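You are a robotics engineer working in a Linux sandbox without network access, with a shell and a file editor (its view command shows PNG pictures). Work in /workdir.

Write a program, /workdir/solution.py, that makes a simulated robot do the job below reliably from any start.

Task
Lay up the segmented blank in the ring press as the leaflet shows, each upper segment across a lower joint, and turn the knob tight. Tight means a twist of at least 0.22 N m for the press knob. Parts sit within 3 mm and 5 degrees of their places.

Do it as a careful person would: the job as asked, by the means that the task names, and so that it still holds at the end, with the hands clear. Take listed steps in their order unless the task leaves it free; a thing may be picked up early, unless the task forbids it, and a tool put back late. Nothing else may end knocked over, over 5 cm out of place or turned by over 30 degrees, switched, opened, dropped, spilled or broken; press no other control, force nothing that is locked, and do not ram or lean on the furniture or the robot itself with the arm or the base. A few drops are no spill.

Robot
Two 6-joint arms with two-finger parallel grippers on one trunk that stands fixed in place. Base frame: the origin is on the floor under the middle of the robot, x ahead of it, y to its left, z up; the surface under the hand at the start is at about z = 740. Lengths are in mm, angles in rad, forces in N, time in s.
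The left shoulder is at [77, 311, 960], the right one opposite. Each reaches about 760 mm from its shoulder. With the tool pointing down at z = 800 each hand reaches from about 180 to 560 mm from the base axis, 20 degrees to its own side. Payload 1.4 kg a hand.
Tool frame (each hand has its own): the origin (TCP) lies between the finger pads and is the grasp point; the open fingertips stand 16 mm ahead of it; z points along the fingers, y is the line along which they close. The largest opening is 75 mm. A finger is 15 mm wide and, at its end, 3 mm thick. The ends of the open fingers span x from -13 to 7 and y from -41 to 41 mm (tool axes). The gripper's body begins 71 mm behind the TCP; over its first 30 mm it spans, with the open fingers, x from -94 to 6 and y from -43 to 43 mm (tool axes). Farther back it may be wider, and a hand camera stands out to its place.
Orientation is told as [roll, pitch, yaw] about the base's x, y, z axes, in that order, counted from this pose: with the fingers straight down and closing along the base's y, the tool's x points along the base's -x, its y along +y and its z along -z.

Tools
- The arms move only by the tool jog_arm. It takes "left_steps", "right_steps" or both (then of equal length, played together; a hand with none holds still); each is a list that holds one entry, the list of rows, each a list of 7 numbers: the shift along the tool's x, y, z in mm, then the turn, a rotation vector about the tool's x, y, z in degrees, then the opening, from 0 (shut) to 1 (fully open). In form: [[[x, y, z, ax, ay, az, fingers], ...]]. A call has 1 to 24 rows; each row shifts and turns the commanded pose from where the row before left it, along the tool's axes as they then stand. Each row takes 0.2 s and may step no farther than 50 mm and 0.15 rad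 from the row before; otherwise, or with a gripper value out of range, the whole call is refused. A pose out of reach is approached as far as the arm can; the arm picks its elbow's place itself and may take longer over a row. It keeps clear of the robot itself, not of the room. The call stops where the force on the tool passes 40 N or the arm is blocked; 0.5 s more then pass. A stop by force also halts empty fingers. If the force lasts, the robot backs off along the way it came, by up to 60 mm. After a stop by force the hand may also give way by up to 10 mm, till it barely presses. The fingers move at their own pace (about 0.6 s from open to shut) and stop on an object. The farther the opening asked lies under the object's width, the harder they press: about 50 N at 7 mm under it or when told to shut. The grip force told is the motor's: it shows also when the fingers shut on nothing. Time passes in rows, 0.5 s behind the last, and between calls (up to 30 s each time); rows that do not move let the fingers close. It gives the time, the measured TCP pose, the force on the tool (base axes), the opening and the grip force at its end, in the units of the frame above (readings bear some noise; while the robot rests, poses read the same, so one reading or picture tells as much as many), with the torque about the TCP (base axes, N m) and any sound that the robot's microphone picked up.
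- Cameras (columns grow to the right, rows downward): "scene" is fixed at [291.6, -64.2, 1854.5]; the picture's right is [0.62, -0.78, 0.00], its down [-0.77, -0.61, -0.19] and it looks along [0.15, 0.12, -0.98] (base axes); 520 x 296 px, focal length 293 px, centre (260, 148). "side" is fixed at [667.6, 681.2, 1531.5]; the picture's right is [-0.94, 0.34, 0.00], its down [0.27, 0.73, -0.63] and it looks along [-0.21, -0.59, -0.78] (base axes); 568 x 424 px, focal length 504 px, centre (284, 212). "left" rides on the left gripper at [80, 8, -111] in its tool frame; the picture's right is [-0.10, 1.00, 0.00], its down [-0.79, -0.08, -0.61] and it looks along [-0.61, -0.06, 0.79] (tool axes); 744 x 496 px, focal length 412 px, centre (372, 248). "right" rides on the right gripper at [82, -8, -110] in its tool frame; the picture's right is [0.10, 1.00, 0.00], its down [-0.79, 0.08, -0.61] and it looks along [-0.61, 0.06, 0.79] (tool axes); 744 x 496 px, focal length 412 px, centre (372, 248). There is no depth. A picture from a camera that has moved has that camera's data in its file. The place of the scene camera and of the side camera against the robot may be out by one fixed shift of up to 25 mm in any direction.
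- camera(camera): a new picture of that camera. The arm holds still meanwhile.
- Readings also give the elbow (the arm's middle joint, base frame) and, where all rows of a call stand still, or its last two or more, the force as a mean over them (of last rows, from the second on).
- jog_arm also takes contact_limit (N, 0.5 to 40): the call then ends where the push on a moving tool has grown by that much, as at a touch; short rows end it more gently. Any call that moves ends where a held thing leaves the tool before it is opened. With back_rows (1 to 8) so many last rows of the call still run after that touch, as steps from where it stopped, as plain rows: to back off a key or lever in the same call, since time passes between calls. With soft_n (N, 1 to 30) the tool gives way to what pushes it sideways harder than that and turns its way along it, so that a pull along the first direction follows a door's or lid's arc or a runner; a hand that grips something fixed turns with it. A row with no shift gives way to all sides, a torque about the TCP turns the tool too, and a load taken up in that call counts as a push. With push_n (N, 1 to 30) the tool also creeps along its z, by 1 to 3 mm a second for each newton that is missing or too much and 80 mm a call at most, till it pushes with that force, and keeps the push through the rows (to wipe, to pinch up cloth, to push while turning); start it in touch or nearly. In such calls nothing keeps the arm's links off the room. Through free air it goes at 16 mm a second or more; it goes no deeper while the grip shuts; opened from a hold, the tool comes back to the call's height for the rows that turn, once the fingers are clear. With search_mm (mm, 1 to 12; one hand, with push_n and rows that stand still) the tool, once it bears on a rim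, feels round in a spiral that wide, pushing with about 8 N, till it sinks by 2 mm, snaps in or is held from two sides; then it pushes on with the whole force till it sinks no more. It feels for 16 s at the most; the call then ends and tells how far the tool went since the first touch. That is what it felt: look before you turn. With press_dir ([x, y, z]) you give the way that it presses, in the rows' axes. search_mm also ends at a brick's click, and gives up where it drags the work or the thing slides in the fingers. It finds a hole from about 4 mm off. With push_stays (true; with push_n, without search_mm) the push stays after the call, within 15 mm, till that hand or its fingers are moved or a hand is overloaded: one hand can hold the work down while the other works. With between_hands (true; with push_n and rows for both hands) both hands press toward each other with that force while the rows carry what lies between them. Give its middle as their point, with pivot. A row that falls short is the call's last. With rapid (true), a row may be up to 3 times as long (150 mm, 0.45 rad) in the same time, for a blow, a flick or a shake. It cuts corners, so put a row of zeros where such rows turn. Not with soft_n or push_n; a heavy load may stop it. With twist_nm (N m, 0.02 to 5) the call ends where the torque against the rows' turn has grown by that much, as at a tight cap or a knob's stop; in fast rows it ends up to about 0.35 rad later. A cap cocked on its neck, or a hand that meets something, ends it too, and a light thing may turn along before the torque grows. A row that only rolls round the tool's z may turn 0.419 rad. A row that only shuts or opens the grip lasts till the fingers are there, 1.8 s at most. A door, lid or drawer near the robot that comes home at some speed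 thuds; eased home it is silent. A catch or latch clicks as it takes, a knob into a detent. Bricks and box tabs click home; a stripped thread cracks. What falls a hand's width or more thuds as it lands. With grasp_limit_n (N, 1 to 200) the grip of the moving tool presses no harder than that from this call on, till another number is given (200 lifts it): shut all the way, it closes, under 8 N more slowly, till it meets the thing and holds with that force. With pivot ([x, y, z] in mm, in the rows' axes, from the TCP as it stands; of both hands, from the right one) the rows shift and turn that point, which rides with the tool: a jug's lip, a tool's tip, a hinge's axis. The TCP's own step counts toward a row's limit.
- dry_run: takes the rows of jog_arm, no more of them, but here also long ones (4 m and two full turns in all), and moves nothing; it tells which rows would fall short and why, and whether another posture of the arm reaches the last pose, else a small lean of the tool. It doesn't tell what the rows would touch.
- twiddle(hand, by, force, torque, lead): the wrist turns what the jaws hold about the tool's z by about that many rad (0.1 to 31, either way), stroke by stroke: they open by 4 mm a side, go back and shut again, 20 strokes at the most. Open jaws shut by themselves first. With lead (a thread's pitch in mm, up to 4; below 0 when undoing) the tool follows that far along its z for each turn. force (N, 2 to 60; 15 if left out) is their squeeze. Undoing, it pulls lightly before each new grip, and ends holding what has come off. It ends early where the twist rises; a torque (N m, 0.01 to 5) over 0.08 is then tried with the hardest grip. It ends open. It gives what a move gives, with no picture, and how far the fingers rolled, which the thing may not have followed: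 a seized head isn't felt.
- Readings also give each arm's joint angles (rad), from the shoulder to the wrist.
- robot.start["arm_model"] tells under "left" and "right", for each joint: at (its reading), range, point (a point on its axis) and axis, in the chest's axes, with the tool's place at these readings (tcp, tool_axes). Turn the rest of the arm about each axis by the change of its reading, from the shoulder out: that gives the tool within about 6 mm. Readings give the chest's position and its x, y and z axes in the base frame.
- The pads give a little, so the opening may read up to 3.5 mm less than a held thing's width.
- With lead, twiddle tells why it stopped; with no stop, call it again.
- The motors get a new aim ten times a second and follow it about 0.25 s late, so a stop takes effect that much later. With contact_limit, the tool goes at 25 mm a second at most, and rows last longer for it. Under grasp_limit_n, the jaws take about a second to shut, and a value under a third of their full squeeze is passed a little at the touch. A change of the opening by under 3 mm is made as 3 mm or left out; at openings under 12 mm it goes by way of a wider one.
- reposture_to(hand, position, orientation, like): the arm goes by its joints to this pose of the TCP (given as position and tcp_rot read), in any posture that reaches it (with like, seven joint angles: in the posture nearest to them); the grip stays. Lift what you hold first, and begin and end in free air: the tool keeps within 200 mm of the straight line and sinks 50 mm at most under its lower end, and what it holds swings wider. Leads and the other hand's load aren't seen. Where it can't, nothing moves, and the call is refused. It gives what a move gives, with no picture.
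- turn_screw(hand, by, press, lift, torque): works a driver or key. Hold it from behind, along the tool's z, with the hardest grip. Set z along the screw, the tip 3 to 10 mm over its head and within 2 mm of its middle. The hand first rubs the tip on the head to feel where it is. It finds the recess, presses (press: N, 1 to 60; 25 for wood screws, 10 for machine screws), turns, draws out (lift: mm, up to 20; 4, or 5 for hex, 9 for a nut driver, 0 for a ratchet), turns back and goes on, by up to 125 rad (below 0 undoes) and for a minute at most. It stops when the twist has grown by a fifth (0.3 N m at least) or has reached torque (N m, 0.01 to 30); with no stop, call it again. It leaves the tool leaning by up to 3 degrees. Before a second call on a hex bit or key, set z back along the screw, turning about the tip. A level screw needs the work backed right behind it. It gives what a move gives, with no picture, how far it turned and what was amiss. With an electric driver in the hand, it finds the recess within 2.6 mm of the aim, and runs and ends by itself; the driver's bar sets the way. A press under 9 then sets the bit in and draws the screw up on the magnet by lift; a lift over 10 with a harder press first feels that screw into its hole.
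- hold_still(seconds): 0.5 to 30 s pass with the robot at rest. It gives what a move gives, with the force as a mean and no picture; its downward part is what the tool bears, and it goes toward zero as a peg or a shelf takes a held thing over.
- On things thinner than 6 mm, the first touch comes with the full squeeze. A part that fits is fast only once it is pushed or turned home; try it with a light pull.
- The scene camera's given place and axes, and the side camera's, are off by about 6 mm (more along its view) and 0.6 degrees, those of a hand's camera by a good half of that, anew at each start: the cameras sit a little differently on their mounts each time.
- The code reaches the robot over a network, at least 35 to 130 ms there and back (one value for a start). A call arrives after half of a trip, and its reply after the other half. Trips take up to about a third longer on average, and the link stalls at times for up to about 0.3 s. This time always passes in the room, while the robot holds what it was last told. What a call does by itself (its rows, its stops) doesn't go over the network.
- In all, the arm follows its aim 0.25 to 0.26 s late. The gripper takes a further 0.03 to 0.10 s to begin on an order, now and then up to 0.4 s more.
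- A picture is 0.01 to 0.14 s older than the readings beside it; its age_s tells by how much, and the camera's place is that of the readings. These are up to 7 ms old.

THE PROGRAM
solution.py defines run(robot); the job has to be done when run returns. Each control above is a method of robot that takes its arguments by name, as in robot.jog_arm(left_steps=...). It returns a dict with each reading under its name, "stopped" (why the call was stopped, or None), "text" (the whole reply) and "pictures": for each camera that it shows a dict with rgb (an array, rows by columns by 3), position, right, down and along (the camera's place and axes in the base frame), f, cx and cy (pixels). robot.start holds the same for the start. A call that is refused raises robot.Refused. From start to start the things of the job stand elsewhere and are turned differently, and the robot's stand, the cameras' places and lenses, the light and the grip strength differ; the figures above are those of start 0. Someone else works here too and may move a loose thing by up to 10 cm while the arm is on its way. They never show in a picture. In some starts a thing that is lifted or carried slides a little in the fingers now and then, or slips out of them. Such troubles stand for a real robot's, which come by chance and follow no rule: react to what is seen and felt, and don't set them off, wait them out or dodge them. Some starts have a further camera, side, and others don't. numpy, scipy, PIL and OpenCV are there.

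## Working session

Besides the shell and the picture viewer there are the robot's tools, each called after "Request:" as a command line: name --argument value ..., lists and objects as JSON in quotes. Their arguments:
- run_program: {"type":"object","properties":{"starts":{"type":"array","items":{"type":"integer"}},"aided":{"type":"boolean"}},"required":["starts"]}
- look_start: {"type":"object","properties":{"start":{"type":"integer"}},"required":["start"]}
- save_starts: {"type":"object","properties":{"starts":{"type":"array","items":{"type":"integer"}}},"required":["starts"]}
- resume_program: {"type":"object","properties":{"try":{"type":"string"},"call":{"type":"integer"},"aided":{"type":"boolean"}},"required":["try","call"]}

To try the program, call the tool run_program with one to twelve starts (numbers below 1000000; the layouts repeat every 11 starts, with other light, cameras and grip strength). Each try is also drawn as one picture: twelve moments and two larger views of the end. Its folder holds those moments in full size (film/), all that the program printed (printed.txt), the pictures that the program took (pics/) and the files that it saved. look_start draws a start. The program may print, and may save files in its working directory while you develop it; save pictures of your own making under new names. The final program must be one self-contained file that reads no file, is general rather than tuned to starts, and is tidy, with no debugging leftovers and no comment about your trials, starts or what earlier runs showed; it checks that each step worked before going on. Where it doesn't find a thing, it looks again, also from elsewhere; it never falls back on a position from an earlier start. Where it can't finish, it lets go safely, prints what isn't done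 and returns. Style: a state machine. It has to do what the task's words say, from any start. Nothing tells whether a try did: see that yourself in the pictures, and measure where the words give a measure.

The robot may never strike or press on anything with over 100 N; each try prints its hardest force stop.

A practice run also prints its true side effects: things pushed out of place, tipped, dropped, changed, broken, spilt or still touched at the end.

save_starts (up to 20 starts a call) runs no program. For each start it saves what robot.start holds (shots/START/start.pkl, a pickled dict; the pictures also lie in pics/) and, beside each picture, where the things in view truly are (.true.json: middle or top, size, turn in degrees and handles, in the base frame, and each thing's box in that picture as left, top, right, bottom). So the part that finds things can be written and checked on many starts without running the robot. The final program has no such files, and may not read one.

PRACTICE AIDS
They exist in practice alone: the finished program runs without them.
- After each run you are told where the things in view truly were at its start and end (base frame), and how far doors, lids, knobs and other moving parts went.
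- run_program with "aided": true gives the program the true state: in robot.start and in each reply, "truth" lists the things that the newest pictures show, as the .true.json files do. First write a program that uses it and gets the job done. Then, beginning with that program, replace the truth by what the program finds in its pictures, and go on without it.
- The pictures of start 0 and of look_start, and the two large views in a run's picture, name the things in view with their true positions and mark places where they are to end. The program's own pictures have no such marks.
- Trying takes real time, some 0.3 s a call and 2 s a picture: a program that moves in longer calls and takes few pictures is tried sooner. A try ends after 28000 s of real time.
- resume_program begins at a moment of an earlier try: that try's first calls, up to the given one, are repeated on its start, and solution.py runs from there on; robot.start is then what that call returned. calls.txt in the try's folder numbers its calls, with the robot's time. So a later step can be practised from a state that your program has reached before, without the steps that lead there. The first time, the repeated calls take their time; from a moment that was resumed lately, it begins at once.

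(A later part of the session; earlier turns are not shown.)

```bash
cd /workdir && cat src/job.py src/grasp.py
```

```text
# --------------------------------------------------------------------------- the job

class Job:
    """The state machine: each state does its part and returns the next state, or None at the end."""
    MOST_STATES, MOST_FAILURES, MOST_SEARCHES = 500, 12, 27

    def __init__(self, worker):
        self.worker, self.scene = worker, worker.scene
        self.planner = Planner(self.scene)
        self.transfer, self.press_goal = None, None
        self.inspected, self.tight, self.undone = set(), False, "the work took too many steps"
        self.calibrations = self.searches = self.troubles_in_a_row = 0
        self.spot = np.array([570, 0, MAT_Z])

    def run(self, state):
        for _ in range(self.MOST_STATES):
            if state is None:
                break
            try:
                LOG("state", state.__name__)
                state = state()
                self.troubles_in_a_row = 0
            except Trouble as trouble:
                LOG("TROUBLE", trouble)
                self.troubles_in_a_row += 1
                state = self.think_again if isinstance(trouble, Misjudged) else self.recover
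                state = state if self.troubles_in_a_row < 6 else self.give_up(trouble)
            if STOP(self): break  # dev
        self.finish()

    def give_up(self, why):
        self.undone = why

    def calibrate(self):
        self.calibrations += 1
        if self.worker.calibrate() or self.calibrations > 3:
            return self.survey if self.scene.press is not None else self.give_up("the press was not found")
        return self.calibrate

    def survey(self):
        self.worker.survey()
        LOG("FOUND", len(self.scene.things), [k.name for k in self.scene.missing()])
        return self.choose

    def search(self):
        """Looks on the press, or where the table has been seen least."""
        self.searches += 1
        if self.searches > self.MOST_SEARCHES // 3:
            self.scene.maybe_askew.update(PARTS)
        if self.searches % 3 == 0:
            self.worker.look_over_press(self.scene.arms[self.searches % 2])
        else:
            self.worker.look_over(self.scene.least_seen(self.spot), vary=1.0)
        LOG("SEARCH", [k.name for k in self.scene.missing()])
        return self.choose

    def choose(self):
        """Decides what has to be done next."""
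        save(self.worker, self)  # dev
        scene, planner = self.scene, self.planner
        self.transfer, seats = None, scene.next_seats()
        if not seats:
            return self.tighten
        for thing in [scene.press, *scene.things]:
            if thing.failures > self.MOST_FAILURES:
                return self.give_up(f"the {thing.kind.name} could not be handled")
        kind = seats[0].kind
        things = [t for t in scene.loose if t.kind is kind]
        if not scene.missing():
            self.searches = 0
        elif self.searches < (self.MOST_SEARCHES // 3 if things else self.MOST_SEARCHES):
            return self.search
        if not things:
            return self.give_up(f"no further {kind.name} was found")
        if scene.strays:
            stray = max(scene.strays, key=lambda t: t.p[2] - 5 * t.failures)
            return self.bring([stray], scene.seats_for(stray, seats))
        if kind in (MAPLE, PADAUK, TOP_PLATE) and kind not in self.inspected and not any(t.kind is kind for t in scene.laid):
            return self.inspect
        if self.press_goal is None and planner.press_ease(scene.press.T[None])[0] < 15 - 2 * scene.press.failures:
            self.press_goal = planner.working_pose()
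        if self.press_goal is not None:
            blockers = planner.blockers(self.press_goal)
            return self.shift_aside(blockers[0]) if blockers else self.draw_press
        for thing in scene.loose:
            if thing.failures < self.MOST_FAILURES / 2 and (not thing.upright or planner.handiness(thing) < 0.3):
                return self.shift_aside(thing)
        return self.bring(things, seats)

    def bring(self, things, seats):
        """Has one of the things laid in one of the seats, or else put where it can be taken from."""
        ready = [t for t in things if seats and t.kind is seats[0].kind and t.upright]
        self.transfer = self.planner.direct(ready, seats) if ready else None
        if self.transfer is not None:
            return self.nudge if self.only_off_centre(self.transfer.thing, self.transfer.seat) else self.pick
        return self.shift_aside(min(things, key=lambda t: norm(t.p - self.scene.press.p) + 100 * t.failures))

    def only_off_centre(self, thing, seat):
        """Whether an upper segment lies so nearly on its seat that it need not be lifted."""
        offset = np.abs(difference(self.scene.press.T @ seat.T, thing.T))
        return seat.layer == 1 and thing.failures < 3 and (offset < (2, 6, 2.5, 5 * DEG, 5 * DEG, 12 * DEG)).all()

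    def staging(self, thing, begun=None):
        scene = self.scene
        seats = next(step for step in [scene.next_seats(), *map(scene.open_seats, LEAFLET)] if step and step[0].kind is thing.kind)
        return self.planner.staging(thing, seats, scene.press.T if self.press_goal is None else self.press_goal, begun)

    def shift_aside(self, thing):
        """Has the thing put on a free spot, or raked if it cannot be grasped."""
        thing.failures += 0.5
        self.transfer = self.staging(thing)
        if self.transfer is not None:
            return self.pick
        self.transfer, self.spot = Transfer(thing), thing.p
        if thing in self.scene.strays and self.scene.press.failures < self.MOST_FAILURES / 3:
            self.scene.press.failures += 1
            raise Trouble(f"the {thing.kind.name} on the press cannot be grasped")
        return self.rake

    def pick(self):
        transfer = self.transfer
        self.spot = transfer.thing.p
        LOG("pick", transfer.thing.kind.name[:3], transfer.thing.p.round(), transfer.arm.name, transfer.grasp, transfer.seat and SEATS.index(transfer.seat))
        self.worker.pick(transfer.arm, transfer.thing, transfer.grasp)
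        if transfer.seat is None:
            return self.put_down
        return {TOP_PLATE: self.lay_plate, STAR_KNOB: self.start_knob}.get(transfer.thing.kind, self.lay_segment)

    def put_down(self):
        transfer = self.transfer
        self.spot, goal = transfer.T[:3, 3], transfer.T @ transfer.grasps.T[transfer.grasp]
        if transfer.T[2, 2] > 0.8:
            self.worker.put_down(transfer.arm, goal, transfer.T @ transfer.in_stance)
        else:
            self.worker.tip_over(transfer.arm, goal, transfer.T[:3, 2])
            self.worker.look_over(self.spot, 40)
            LOG("TIPPED", *[(t.p - self.spot, round(tilt_of(t.T) / DEG)) for t in self.scene.loose if norm(t.p - self.spot) < 60])
        LOG("STAGED", transfer.thing.kind.name[:3], transfer.thing.p.round())
        return self.choose

    def lay_segment(self):
        self.inspected.clear()
        self.spot = self.scene.press.p
        self.worker.lay_segment(self.transfer.arm, self.transfer.seat)
        return self.choose

    def nudge(self):
        transfer, self.spot = self.transfer, self.scene.press.p
        self.inspected.clear()
        self.worker.nudge(transfer.arm, transfer.thing, transfer.grasp, transfer.seat)
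        return self.choose

    def inspect(self):
        if self.worker.inspect(max(t.seat.layer for t in self.scene.laid)):
            self.inspected.add(self.scene.next_seats()[0].kind)
        return self.choose

    def lay_plate(self):
        arm, seat = self.transfer.arm, self.transfer.seat
        self.spot = self.scene.press.p
        self.worker.lay_plate(arm, seat, self.planner.best_turn(arm, seat))
        return self.choose

    def start_knob(self):
        arm, seat = self.transfer.arm, self.transfer.seat
        start, length, _ = self.planner.swing(arm, inv(arm.in_hand), seat.travel + 22)
        if not length:
            raise Trouble("the knob is held in a way that does not reach the rod")
        self.spot = self.scene.press.p
        self.worker.start_knob(arm, seat, start, length)
        return self.choose

    def tighten(self):
        knob = self.scene.the(STAR_KNOB)
        self.transfer, self.spot = Transfer(knob), self.scene.press.p
        arm, G, start, length = self.planner.knob_stroke()
        prop = self.planner.prop(arm, G, start, length) if length else None
        if prop is None or knob.failures > self.MOST_FAILURES:
            return self.give_up("the knob could not be turned")
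        PROBE(self, "before")  # dev
        self.worker.tighten(arm, G, start, length, prop)
        self.tight = True
        LOG("TIGHT", self.worker.turned)
        PROBE(self, "after")  # dev
        return None

    def rake(self):
        thing = self.transfer.thing
        plan = self.planner.rake(thing)
        if plan is None:
            raise Trouble(f"the {thing.kind.name} is out of reach")
        before = thing.p  # dev
        LOG("RAKE", thing.kind.name[:3], thing.p.round(), round(tilt_of(thing.T) / DEG), plan[0].name, plan[2][:2].round(), round(tilt_of(plan[1]) / DEG))
        self.worker.rake(thing, *plan)
        self.worker.look_over(thing.p, 30, vary=0.5)
        LOG("  NOW", *[(t.p - before, round(tilt_of(t.T) / DEG)) for t in self.scene.loose if t.kind is thing.kind and norm(t.p - thing.p) < 80])
        return self.choose

    def draw_press(self):
        self.transfer, self.press_goal = self.planner.rod_grasp(self.press_goal), None
        self.spot = self.scene.press.p
        self.scene.press.failures += 1
        if self.transfer is None:
            raise Trouble("the press is out of reach")
        self.worker.draw_press(self.transfer.arm, self.transfer.grasp, self.transfer.T)
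        return self.choose

    def think_again(self):
        self.transfer.thing.failures += 0.5
        return self.choose

    def recover(self):
        """After any trouble: frees the hands and looks again at the press and at the place of the trouble."""
        scene, worker, transfer = self.scene, self.worker, self.transfer
        if scene.press is None:
            return self.calibrate
        if transfer is not None:
            transfer.thing.failures += 1
        for arm in scene.arms:
            if arm.held is not None and arm.width < 12:
                LOG("LOST", arm.held.kind.name)
                scene.forget([arm.held])
                self.spot, arm.held = arm.T[:3, 3] * (1, 1, 0) + MAT_Z * UP, None
                scene.unseen[:] = 1.0
            worker.clear(arm)
        if transfer is not None and transfer.arm is not None and transfer.arm.held is not None:
            if self.staging(transfer.thing, transfer) is None:
                return self.give_up(f"there is no room to put the {transfer.thing.kind.name} down")
            return self.put_back
        return self.look_again

    def put_back(self):
        self.put_down()
        return self.look_again

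    def look_again(self):
        scene = self.scene
        self.transfer, self.searches = None, 0
        self.inspected.clear()
        scene.forget(scene.strays)
        if norm((self.spot - scene.press.p)[:2]) > 90:
            self.worker.look_over(self.spot, 35, vary=1.0)
        self.worker.look_over_press(scene.arms[self.worker.random.integers(2)])
        return self.choose

    def finish(self):
        """Takes the hands away, empty, and tells what is not done."""
        for arm in self.scene.arms:
            try:
                self.worker.clear(arm)
                if arm.held is not None:
                    self.worker.set_aside(arm)
                self.worker.park(arm)
            except Trouble as trouble:
                print(f"The {arm.name} hand is not clear: {trouble}.")
        if not self.tight:
            left = [seat.kind.name for step in LEAFLET for seat in self.scene.open_seats(step)]
            print(f"Not done: {self.undone}. Not laid: {', '.join(left) or 'nothing'}. The knob is not known to be tight.")


# --------------------------------------------------------------------------- ways to hold things

SPARE, TIPPING_SPARE, KNOB_OPENING = 16.0, 8.0, 56.0
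TILTS = (-30, -20, -10, 0, 10, 20, 27, 33, 39, 45)


class Grasps:
    """Tool poses in a thing's frame, each with the thing's width between the fingers and a merit.

    A hold is (centre, height of the fingertips, heading, width, merit), and then its tilts if they are not the usual ones.
    """

    def __init__(self, holds):
        entries = [(self.tool_at(centre, tips, heading, tilt), width, merit - abs(tilt - 15) / 150)
                   for centre, tips, heading, width, merit, *tilts in holds for tilt in tilts or TILTS]
        self.T, self.width, self.merit = (np.array(column) for column in zip(*entries))
        self.opening = self.width + SPARE

    @staticmethod
    def tool_at(centre, tips, heading, tilt):
        T = tool_pose((0, 0, 0), heading, tilt)
        pad, corners = apply(T, (0, 0, 9)), apply(T, [(-6.5, 0, 16), (6.5, 0, 16)])
        return shift((centre[0] - pad[0], centre[1] - pad[1], tips - corners[:, 2].min())) @ T


SEGMENT_GRASPS = Grasps([((0, 0), -3, heading, WIDE, 1.0) for heading in (0, 180)] +
                        [((-3.95 * end, 4.43), -3, heading * end, 50.0, 0.7) for end in (1, -1) for heading in (67.5, -112.5)])
# A segment on edge is taken by its faces; one that stands on its outer side also by its ends, which reaches farther.
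BY_FACES = [((0, 0), tips, heading, THICK, 0.8 + tips / 20) for tips in (1, 4) for heading in (0, 180)]
BY_ENDS = [((0, -5 * way), 5, 90 * way, 38.5, 0.7, 42, 47, 50, 52) for way in (1, -1)]
EDGEWISE_GRASPS, STANDING_GRASPS = Grasps(BY_FACES), Grasps(BY_FACES + BY_ENDS)
PLATE_GRASPS = Grasps([((0, 0), 15, heading, 35.6, 1.0) for heading in range(0, 360, 15)])
KNOB_GRASPS = Grasps([((0, 0), 7.3, heading, 36.5, 1.0) for heading in range(0, 360, 60)] +
                     [((0, 0), 9.3, heading, 42.0, 0.5) for heading in range(30, 360, 60)])
ROD_GRASPS = Grasps([((0, 0), tips, heading, 8.0, 1 - tips / 200) for tips in (24, 42, 64) for heading in range(0, 360, 20)])
```

```bash
cd /workdir && cat src/arm.py; cat tmp/harness.py
```

```text
# --------------------------------------------------------------------------- arms

class Trouble(Exception):
    """A step did not go as planned; the job looks again and goes on."""


class Stopped(Trouble):
    """The robot ended a move early."""


class Misjudged(Trouble):
    """A close look has shown that a thing does not lie as it seemed to."""


def camera_pose(picture):
    R = np.c_[picture["right"], picture["down"], picture["along"]]
    return pose(rot(rotvec(R)), picture["position"])


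class Arm:
    """One arm with its hand. Poses are true ones: the readings put right by the calibrated errors."""
    MOUNTS = {"left": ((-28.45, -31.38, 91.77), (80.5, 7.9, -110.2)),
              "right": ((-30.59, -27.73, 81.12), (80.5, -7.9, -110.2))}
    OPEN = 75.0
    # What the readings miss: six joint offsets and the wrist's sag (degrees), and the shift of the arm's base (mm).
    USUAL_ERRORS = np.array([0, 0, 0, 0, 0, -1.0, 0.9, 0, 0, 0])
    ERROR_SPREAD = np.array([0.5, 1.4, 1.2, 2.0, 1.3, 2.2, 0.4, 6.0, 1.6, 1.0])
    # Per joint: the lead that overcomes friction in a steady move, and the threshold, gain
    # and scatter of its answer to a pulse of one row.
    LEAD = np.array([0.33, 1.35, 0.8, 0.7, 0.55, 0.55]) * DEG
    THRESHOLD = np.array([[0.88, 2.55, 1.4, 1.05, 1.1, 0.87], [0.85, 2.12, 0.95, 0.95, 1.1, 0.87]]) * DEG
    GAIN = np.array([0.62, 0.62, 0.7, 0.52, 0.48, 0.52])
    SCATTER = np.array([0.1, 0.2, 0.24, 0.17, 0.09, 0.09]) * DEG
    STIFFNESS = np.array([80, 80, 80, 10, 10, 10]) * 1000.0
    SUBSETS = np.array(list(itertools.product((0.0, 1.0), repeat=6)))[1:]

    def __init__(self, robot, name):
        self.robot, self.name = robot, name
        self.side = 1 if name == "left" else -1
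        self.told, self.kin = Kinematics(self.side), Kinematics(self.side)
        turn, place = self.MOUNTS[name]
        self.nominal_mount = self.mount = pose(rot(np.array(turn) * DEG), place)
        self.set_errors(self.USUAL_ERRORS)
        self.held, self.in_hand = None, None
        self.lead = np.array([self.LEAD, self.LEAD])
        self.threshold = self.THRESHOLD.copy()
        self.read(robot.start)
        self.command, self.opening = self.reading, self.OPEN
        self.told_mount = inv(self.reading) @ camera_pose(robot.start["pictures"][name])

    def set_errors(self, errors):
        self.errors = errors
        self.kin.base = self.told.base + errors[7:]

    def bend(self, q):
        """How far the true joints are ahead of their readings."""
        return (self.errors[:6] + np.sin(q[..., 1:4].sum(-1))[..., None] * self.errors[6] * np.eye(6)[3]) * DEG

    def ease(self, q):
        return np.minimum(self.kin.ease(q), self.kin.ease(q - self.bend(q)))

    @property
    def q(self):
        return self.joints + self.bend(self.joints)

    @property
    def T(self):
        return self.kin.forward(self.q)

    def read(self, reply):
        roll, pitch, yaw = reply[self.name + "_tcp_rot"]
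        R = about(2, yaw) @ about(1, pitch) @ about(0, roll) @ TOOL_DOWN
        self.width = reply[self.name + "_grip_width"]
        self.moment = np.array(reply[self.name + "_moment"])
        self.angles = list(reply[self.name + "_joint angles"])
        self.locate(pose(R, reply[self.name + "_position"]), self.told.from_reading(self.angles))

    def locate(self, reading, q):
        """Finds the joints, near q, that go with a reading of the tool's pose."""
        weights = np.repeat([0.009, 1.5], 3)
        A = np.r_[self.told.jacobian(q) * weights[:, None], np.eye(6)]
        b = np.r_[self.twist(self.told.forward(q), reading) * weights, np.zeros(6)]
        self.reading, self.joints = reading, q + np.linalg.lstsq(A, b, rcond=None)[0]

    def picture(self):
        picture = self.robot.camera(camera=self.name)["pictures"][self.name]
        self.locate(camera_pose(picture) @ inv(self.told_mount), self.joints)
        return picture

    @staticmethod
    def twist(T, goal):
        return np.r_[goal[:3, 3] - T[:3, 3], rotvec(goal[:3, :3] @ T[:3, :3].T)]

    def play(self, aims, opening=None, **options):
        """Sends the joint aims, one a row, with one opening or one for each; raises Stopped if the robot stops early."""
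        openings = np.clip(np.broadcast_to(self.opening if opening is None else opening, len(aims)), 0.0, self.OPEN)
        stretch = 3.0 if options.get("rapid") else 1.0
        aims, rows = np.array(aims), []
        aims = aims - self.bend(aims - self.bend(aims))
        for goal, self.opening in zip(self.told.forward(np.clip(aims, self.told.LOW, self.told.HIGH)), openings.tolist()):
            whole = difference(self.command, goal)
            parts = int(max(norm(whole[:3]) / 49.0, norm(whole[3:]) / 0.148) / stretch) + 1
            for left in range(parts, 0, -1):
                step = difference(self.command, goal) / left
                rows.append([*step[:3].tolist(), *(step[3:] / DEG).tolist(), self.opening / self.OPEN])
                self.command = nudged(self.command, step)
        for i in range(0, len(rows), 24):
            reply = self.robot.jog_arm(**{self.name + "_steps": [rows[i:i + 24]]}, **options)
            self.read(reply)
            if reply["stopped"]:
                self.command = self.reading
                if "now the measured one" not in reply["stopped"]:
                    self.regain()
                raise Stopped(f"the {self.name} arm stopped: {reply['stopped']}")

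    def regain(self):
        """Makes the present pose the commanded one; the robot changes its command at stops and at its limits."""
        reading = self.reading
        angles = Rotation.from_matrix(reading[:3, :3] @ TOOL_DOWN).as_euler("xyz")
        with contextlib.suppress(self.robot.Refused):
            self.read(self.robot.reposture_to(hand=self.name, position=reading[:3, 3].tolist(),
                                              orientation=angles.tolist(), like=self.angles))
            self.command = reading

    def grip(self, opening, **options):
        """Sets the fingers to the opening (mm) with the arm at rest."""
        self.play([self.q] * 3, opening, **options)

    def bear_down(self, force):
        """Leads the soft joints so that the tool presses on what it rests on (N)."""
        q = self.q
        lead = -force * self.kin.jacobian(q)[2] / self.STIFFNESS
        self.play([q + 0.5 * lead, q + lead, q + lead])

    def paced(self, knots, step):
        """Joints for the rows of a move through the knots that starts and ends gently, step mm a row at most."""
        fine = np.concatenate([np.linspace(a, b, 8, endpoint=False) for a, b in zip(knots, knots[1:])] + [knots[-1:]])
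        T = self.kin.forward(fine)
        lengths = np.maximum(norm(np.diff(T[:, :3, 3], axis=0)), 330 * np.abs(np.diff(fine, axis=0)).max(1))
        travelled = np.r_[0, np.cumsum(lengths + 1e-6)]
        n = int(travelled[-1] / step + 2.5)
        pace = np.minimum(np.minimum(np.arange(n) + 1, n - np.arange(n)) * 0.4, 1.0)
        at = np.cumsum(pace) / pace.sum() * travelled[-1]
        return np.stack([np.interp(at, travelled, column) for column in fine.T], 1)

    def follow(self, waypoints, step=40.0, opening=None, corners=False, release=None, **options):
        """Moves through the joint waypoints, slowly if they are corners, leading each joint by its friction.

        With release, the fingers go to that opening as the move ends.
        """
        knots = np.array([self.q, *waypoints])
        legs = [leg for leg in zip(knots, knots[1:]) if corners and np.abs(leg[1] - leg[0]).max() > 0.3 * DEG]
        path = np.concatenate([self.paced(np.array(leg), step) for leg in legs or [knots]])
        moves = np.diff(path, axis=0, prepend=[self.q])
        ways = np.sign(moves) * (np.abs(moves) > 0.03 * DEG) * (np.ptp(knots, axis=0) > 0.2 * DEG)
        aims = path + ways * np.where(ways > 0, self.lead[1], self.lead[0])
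        if release is not None:
            opening = [self.opening] * (len(aims) + 1) + [release] * 2
        self.play([*aims, aims[-1], aims[-1], path[-1]], opening, **options)
        for j in np.flatnonzero(np.abs(moves[-3:].sum(0)) * np.abs(ways[-1]) > 1.0 * DEG):
            way = int(ways[-1, j] > 0)
            learnt = self.lead[way, j] + 0.25 * (path[-1, j] - self.q[j]) * ways[-1, j]
            self.lead[way, j] = np.clip(learnt, 0.3 * self.LEAD[j], 1.8 * self.LEAD[j])

    def trace(self, poses, step=10.0, **options):
        """Moves the tool through the poses."""
        qs = self.kin.inverse(np.array(poses))
        if self.ease(qs).min() < 0.5:
            raise Trouble(f"the {self.name} arm does not reach that far")
        self.follow(qs, step, **options)

    def line(self, goal, step=10.0):
        """Moves the tool straight to the pose."""
        start = self.T
        whole = difference(start, goal)
        n = int(norm(whole[:3]) / 15) + 1
        self.trace([nudged(start, whole * i / n) for i in range(1, n + 1)], step)

    def weights(self, axes, slack, landing=False):
        """Turns a twist into multiples of the slack (mm, degrees) along and about the axes.

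        For a landing, what counts is the twist that is left once the shoulder alone has put the height right.
        """
        shear = np.eye(6)
        if landing:
            arc = self.kin.jacobian(self.q)[:, 1]
            shear[:, 2] = np.where(shear[:, 2], 1.0, -arc / arc[2])
        return np.kron(np.eye(2), axes.T) @ shear / (np.array(slack) * np.repeat([1.0, DEG], 3))[:, None]

    def settle(self, goal, weights, tries=3):
        """Taps the joints towards the goal till the weighted miss is small."""
        for _ in range(tries):
            miss = weights @ self.twist(self.T, goal)
            if np.abs(miss).max() < 1.0:
                return
            self.tap(self.best_steps(miss, weights @ self.kin.jacobian(self.q)))

    def shoulder_step(self, rise):
        """The step of the shoulder alone that raises the tool by that much."""
        return np.eye(6)[1] * rise / self.kin.jacobian(self.q)[2, 1]

    def above(self, goal, height):
        """The pose from which the shoulder alone lowers the tool to the goal."""
        q = self.kin.inverse(goal) + self.shoulder_step(height)
        if self.ease(q) < 0.5:
            raise Trouble(f"the {self.name} arm does not reach that far")
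        return self.kin.forward(q)

    def land(self, level, tries=4):
        """Lowers the tool gently, by the shoulder alone, to the level or onto what is there."""
        for more in range(tries):
            height = self.T[2, 3] - level
            if height < 0.6:
                return
            self.tap(self.shoulder_step(-min(height, 4.5) - 0.8 - 0.5 * more), learn=False)

    def best_steps(self, miss, J):
        """Joint steps that leave the least miss, given that every joint that moves adds scatter."""
        effect = (J * J).sum(0)
        A = J * self.SUBSETS[:, None, :]
        At = np.swapaxes(A, 1, 2)
        steps = np.linalg.solve(At @ A + np.diag(0.02 * effect), (At @ miss)[..., None])[..., 0]
        scatter = self.SUBSETS * self.SCATTER ** 2 + 0.02 * steps ** 2
        left = miss - steps @ J.T
        return steps[(norm(left) ** 2 + scatter @ effect + 10.0 * (np.abs(left).max(1) > 0.8)).argmin()]

    def tap(self, steps, learn=True):
        """Moves joints by small steps: a pulse for the finest ones, a held lead for the others."""
        before, ways, joints = self.q, np.sign(steps), np.arange(6)
        up = (steps > 0).astype(int)
        held = np.abs(steps) > 0.8 * DEG
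        pulse = ways * (self.threshold[up, joints] + np.abs(steps) / self.GAIN)
        lead = np.where(held, steps + ways * self.lead[up, joints], 0.0)
        aims = [lead] * (3 * held.any()) + [np.where(held, lead, pulse), steps]
        self.play(before + np.array(aims), rapid=True)
        gone = (self.q - before) * ways
        for j in np.flatnonzero((ways != 0) & ~held & learn):
            short = (abs(steps[j]) - gone[j]) / self.GAIN[j]
            learnt = self.threshold[up[j], j] + 0.45 * short
            self.threshold[up[j], j] = np.clip(learnt, 0.4 * self.THRESHOLD[0, j], 1.8 * self.THRESHOLD[0, j])


# ---- dev harness
import pickle, os, time, re
np.set_printoptions(precision=1, suppress=True, linewidth=200)
class Rec:
    def __init__(s, robot): s.r = robot; s.start = robot.start; s.Refused = robot.Refused; s.n = 0; s.t = robot.start['time']; s.truth = None; s.reply = robot.start
    def __getattr__(s, name):
        def call(**kw):
            s.n += 1; r = getattr(s.r, name)(**kw); s.t = r.get('time', s.t); s.truth = r.get('truth', s.truth)
            if name != 'camera': s.reply = r
            m = re.search(r'[^\n]{0,40}(sound|hear|thud|click|crack|microphone)[^\n]{0,60}', str(r.get('text', '')), re.I)
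            if m: LOG('SOUND', m.group(0))
            return r
        return call
SEATS = [None] + sum(LEAFLET, [])
REC = None; VERB = 1; OUT = None; NPIC = [0]
def LOG(tag, *a):
    if len(a) == 3 and isinstance(a[0], View):
        view, thing, fit = a
        if getattr(view, 'im', None) is None: view.im = np.ascontiguousarray(cv2.resize(view.smooth[:, :, ::-1].astype(np.uint8), None, fx=1.5, fy=1.5)); view.k = REC.n
        o = Outline(view, thing.shape, fit.T, [] if tag == 'held' else REC.W.scene.bodies(thing), 5.0)
        for p in (o.seen_at(fit.T)[0] if len(o) else []): cv2.circle(view.im, tuple(int(((x + .5) * 1.5 - .5) * 16) for x in p), 12, (0, 255, 0) if tag != 'press' else (255, 0, 255), -1, cv2.LINE_AA, 4)
        cv2.imwrite(f'v{view.k:04d}.jpg', view.im[::-1, ::-1])
        d = difference(thing.T, fit.T); d[3:] /= DEG
        txt = f'{tag} q{fit.quality:.2f} s{fit.seen:.2f} d{d}'
    else:
        txt = tag + ' ' + ' '.join(str(np.r_[x[:3], x[3:] / DEG]) if isinstance(x, np.ndarray) and x.shape == (6,) else '%.2f' % x if isinstance(x, float) else str(x) for x in a)
    line = f'[{REC.n} {REC.t:.0f}s] {txt}'
    open('log.txt', 'a').write(line + '\n')
    if tag in PRINTED: print(line)
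def save(W, J=None):
    S = W.scene
    arms = [{k: v for k, v in a.__dict__.items() if k not in ('robot', 'kin', 'told', 'held')} | dict(held=S.things.index(a.held) if a.held else None) for a in S.arms]
    extra = {k: v for k, v in S.__dict__.items() if isinstance(v, (np.ndarray, float, int))}
    pickle.dump(dict(arms=arms, press=S.press.T, extra=extra, things=[(t.kind.name, t.T, t.trust, SEATS.index(t.seat)) for t in S.things], job=J and dict(inspected=[k.name for k in J.inspected], searches=J.searches, spot=J.spot, pf=S.press.failures, f=[t.failures for t in S.things]), busy=[S.arms.index(a) for a in W.busy], n=REC.n, start=REC.first), open(f'state{REC.n}.pkl', 'wb'))
    LOG('saved', REC.n)
def begin(robot, resume=None):
    global REC
    REC = Rec(robot); REC.first = {k: v for k, v in robot.start.items()}
    if resume:
        D = pickle.load(open(resume, 'rb')); REC.start = REC.first = D['start']; REC.n = D['n']
    REC.W = W = Worker(REC); S = W.scene
    if resume:
        kinds = {k.name: k for k in PARTS}; S.press = Thing(RING_PRESS, D['press']); S.__dict__.update(D['extra'])
        for k, T, trust, st in D['things']: S.things.append(Thing(kinds[k], T, trust)); S.things[-1].seat = SEATS[st]
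        for a, d in zip(S.arms, D['arms']):
            a.__dict__.update(d); a.set_errors(a.errors); a.held = None if d['held'] is None else S.things[d['held']]
        W.busy = [S.arms[i] for i in D['busy']]; W.saved = D.get('job')
    return W
LIMIT = [1400, 14]
def STOP(J):
    if REC.n > LIMIT[0] or open('log.txt').read().count('TROUBLE') > LIMIT[1]: print('dev limit'); return True
    return False
PRINTED = ('TROUBLE', 'REFUSED', 'LOST')
def PROBE(*a): pass
def job_of(W):
    J = Job(W); d = getattr(W, 'saved', None)
    if d:
        J.inspected = {k for k in PARTS if k.name in d['inspected']}; J.searches = d['searches']; J.spot = d['spot']; W.scene.press.failures = d['pf']
        for t, f in zip(W.scene.things, d['f']): t.failures = f
    return J
RESUME = None
def run(robot):
    W = begin(robot, RESUME); J = job_of(W)
    if RESUME: return J.run(J.choose)
    for a in W.scene.arms: a.mount = find_mount(a, robot.start['pictures'][a.name]).T
    J.run(J.calibrate)
_tap = Arm.tap
def tap_logged(a, steps, learn=True):
    q, T = a.q, a.T; _tap(a, steps, learn)
    open('taps.txt', 'a').write(' '.join('%.3f' % x for x in [REC.n, a.side, learn, a.held is not None, *(q / DEG), *(steps / DEG), *((a.q - q) / DEG), *(a.T - T)[:3, 3]]) + '\n')
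Arm.tap = tap_logged
```

```bash
cd /workdir; ls shots | head -30; ls shots/0 shots/0/pics; head -c 900 shots/0/pics/*scene.true.json
```

```text
0
1
10
11
12
13
14
15
16
17
18
19
2
3
4
5
6
7
8
9
shots/0:
pics
start.pkl

shots/0/pics:
000_left.json
000_left.png
000_left.true.json
000_right.json
000_right.png
000_right.true.json
000_scene.json
000_scene.png
000_scene.true.json
000_side.json
000_side.png
000_side.true.json
{"time_s": 0.0, "things": [{"name": "ring press", "centre": [570.0, 0.0, 796.0], "size": [176.0, 176.0, 94.0], "yaw": -90.0, "tilt": 0, "foot_top_z": [749.0, 843.0], "box": [267, 108, 316, 154]}, {"name": "walnut segment", "centre": [418.0, -29.0, 760.0], "size": [54.0, 28.0, 22.0], "yaw": -120.0, "tilt": 0, "foot_top_z": [749.0, 771.0], "box": [267, 159, 277, 172]}, {"name": "walnut segment", "centre": [384.0, 94.0, 754.0], "size": [54.0, 28.0, 22.0], "yaw": 68.0, "tilt": 90, "foot_top_z": [740.0, 768.0], "box": [236, 147, 247, 162]}, {"name": "walnut segment", "centre": [387.0, 320.0, 755.0], "size": [54.0, 28.0, 22.0], "yaw": -19.0, "tilt": 11, "foot_top_z": [738.0, 771.0], "box": [188, 109, 202, 122]}, {"name": "walnut segment", "centre": [430.0, 248.0, 760.0], "size": [54.0, 28.0, 22.0], "yaw": 124.0, "tilt": 0, "foot_top_z": [749.0, 771.0], "box": [210, 115, 224, 124]}, {"name": "w
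```

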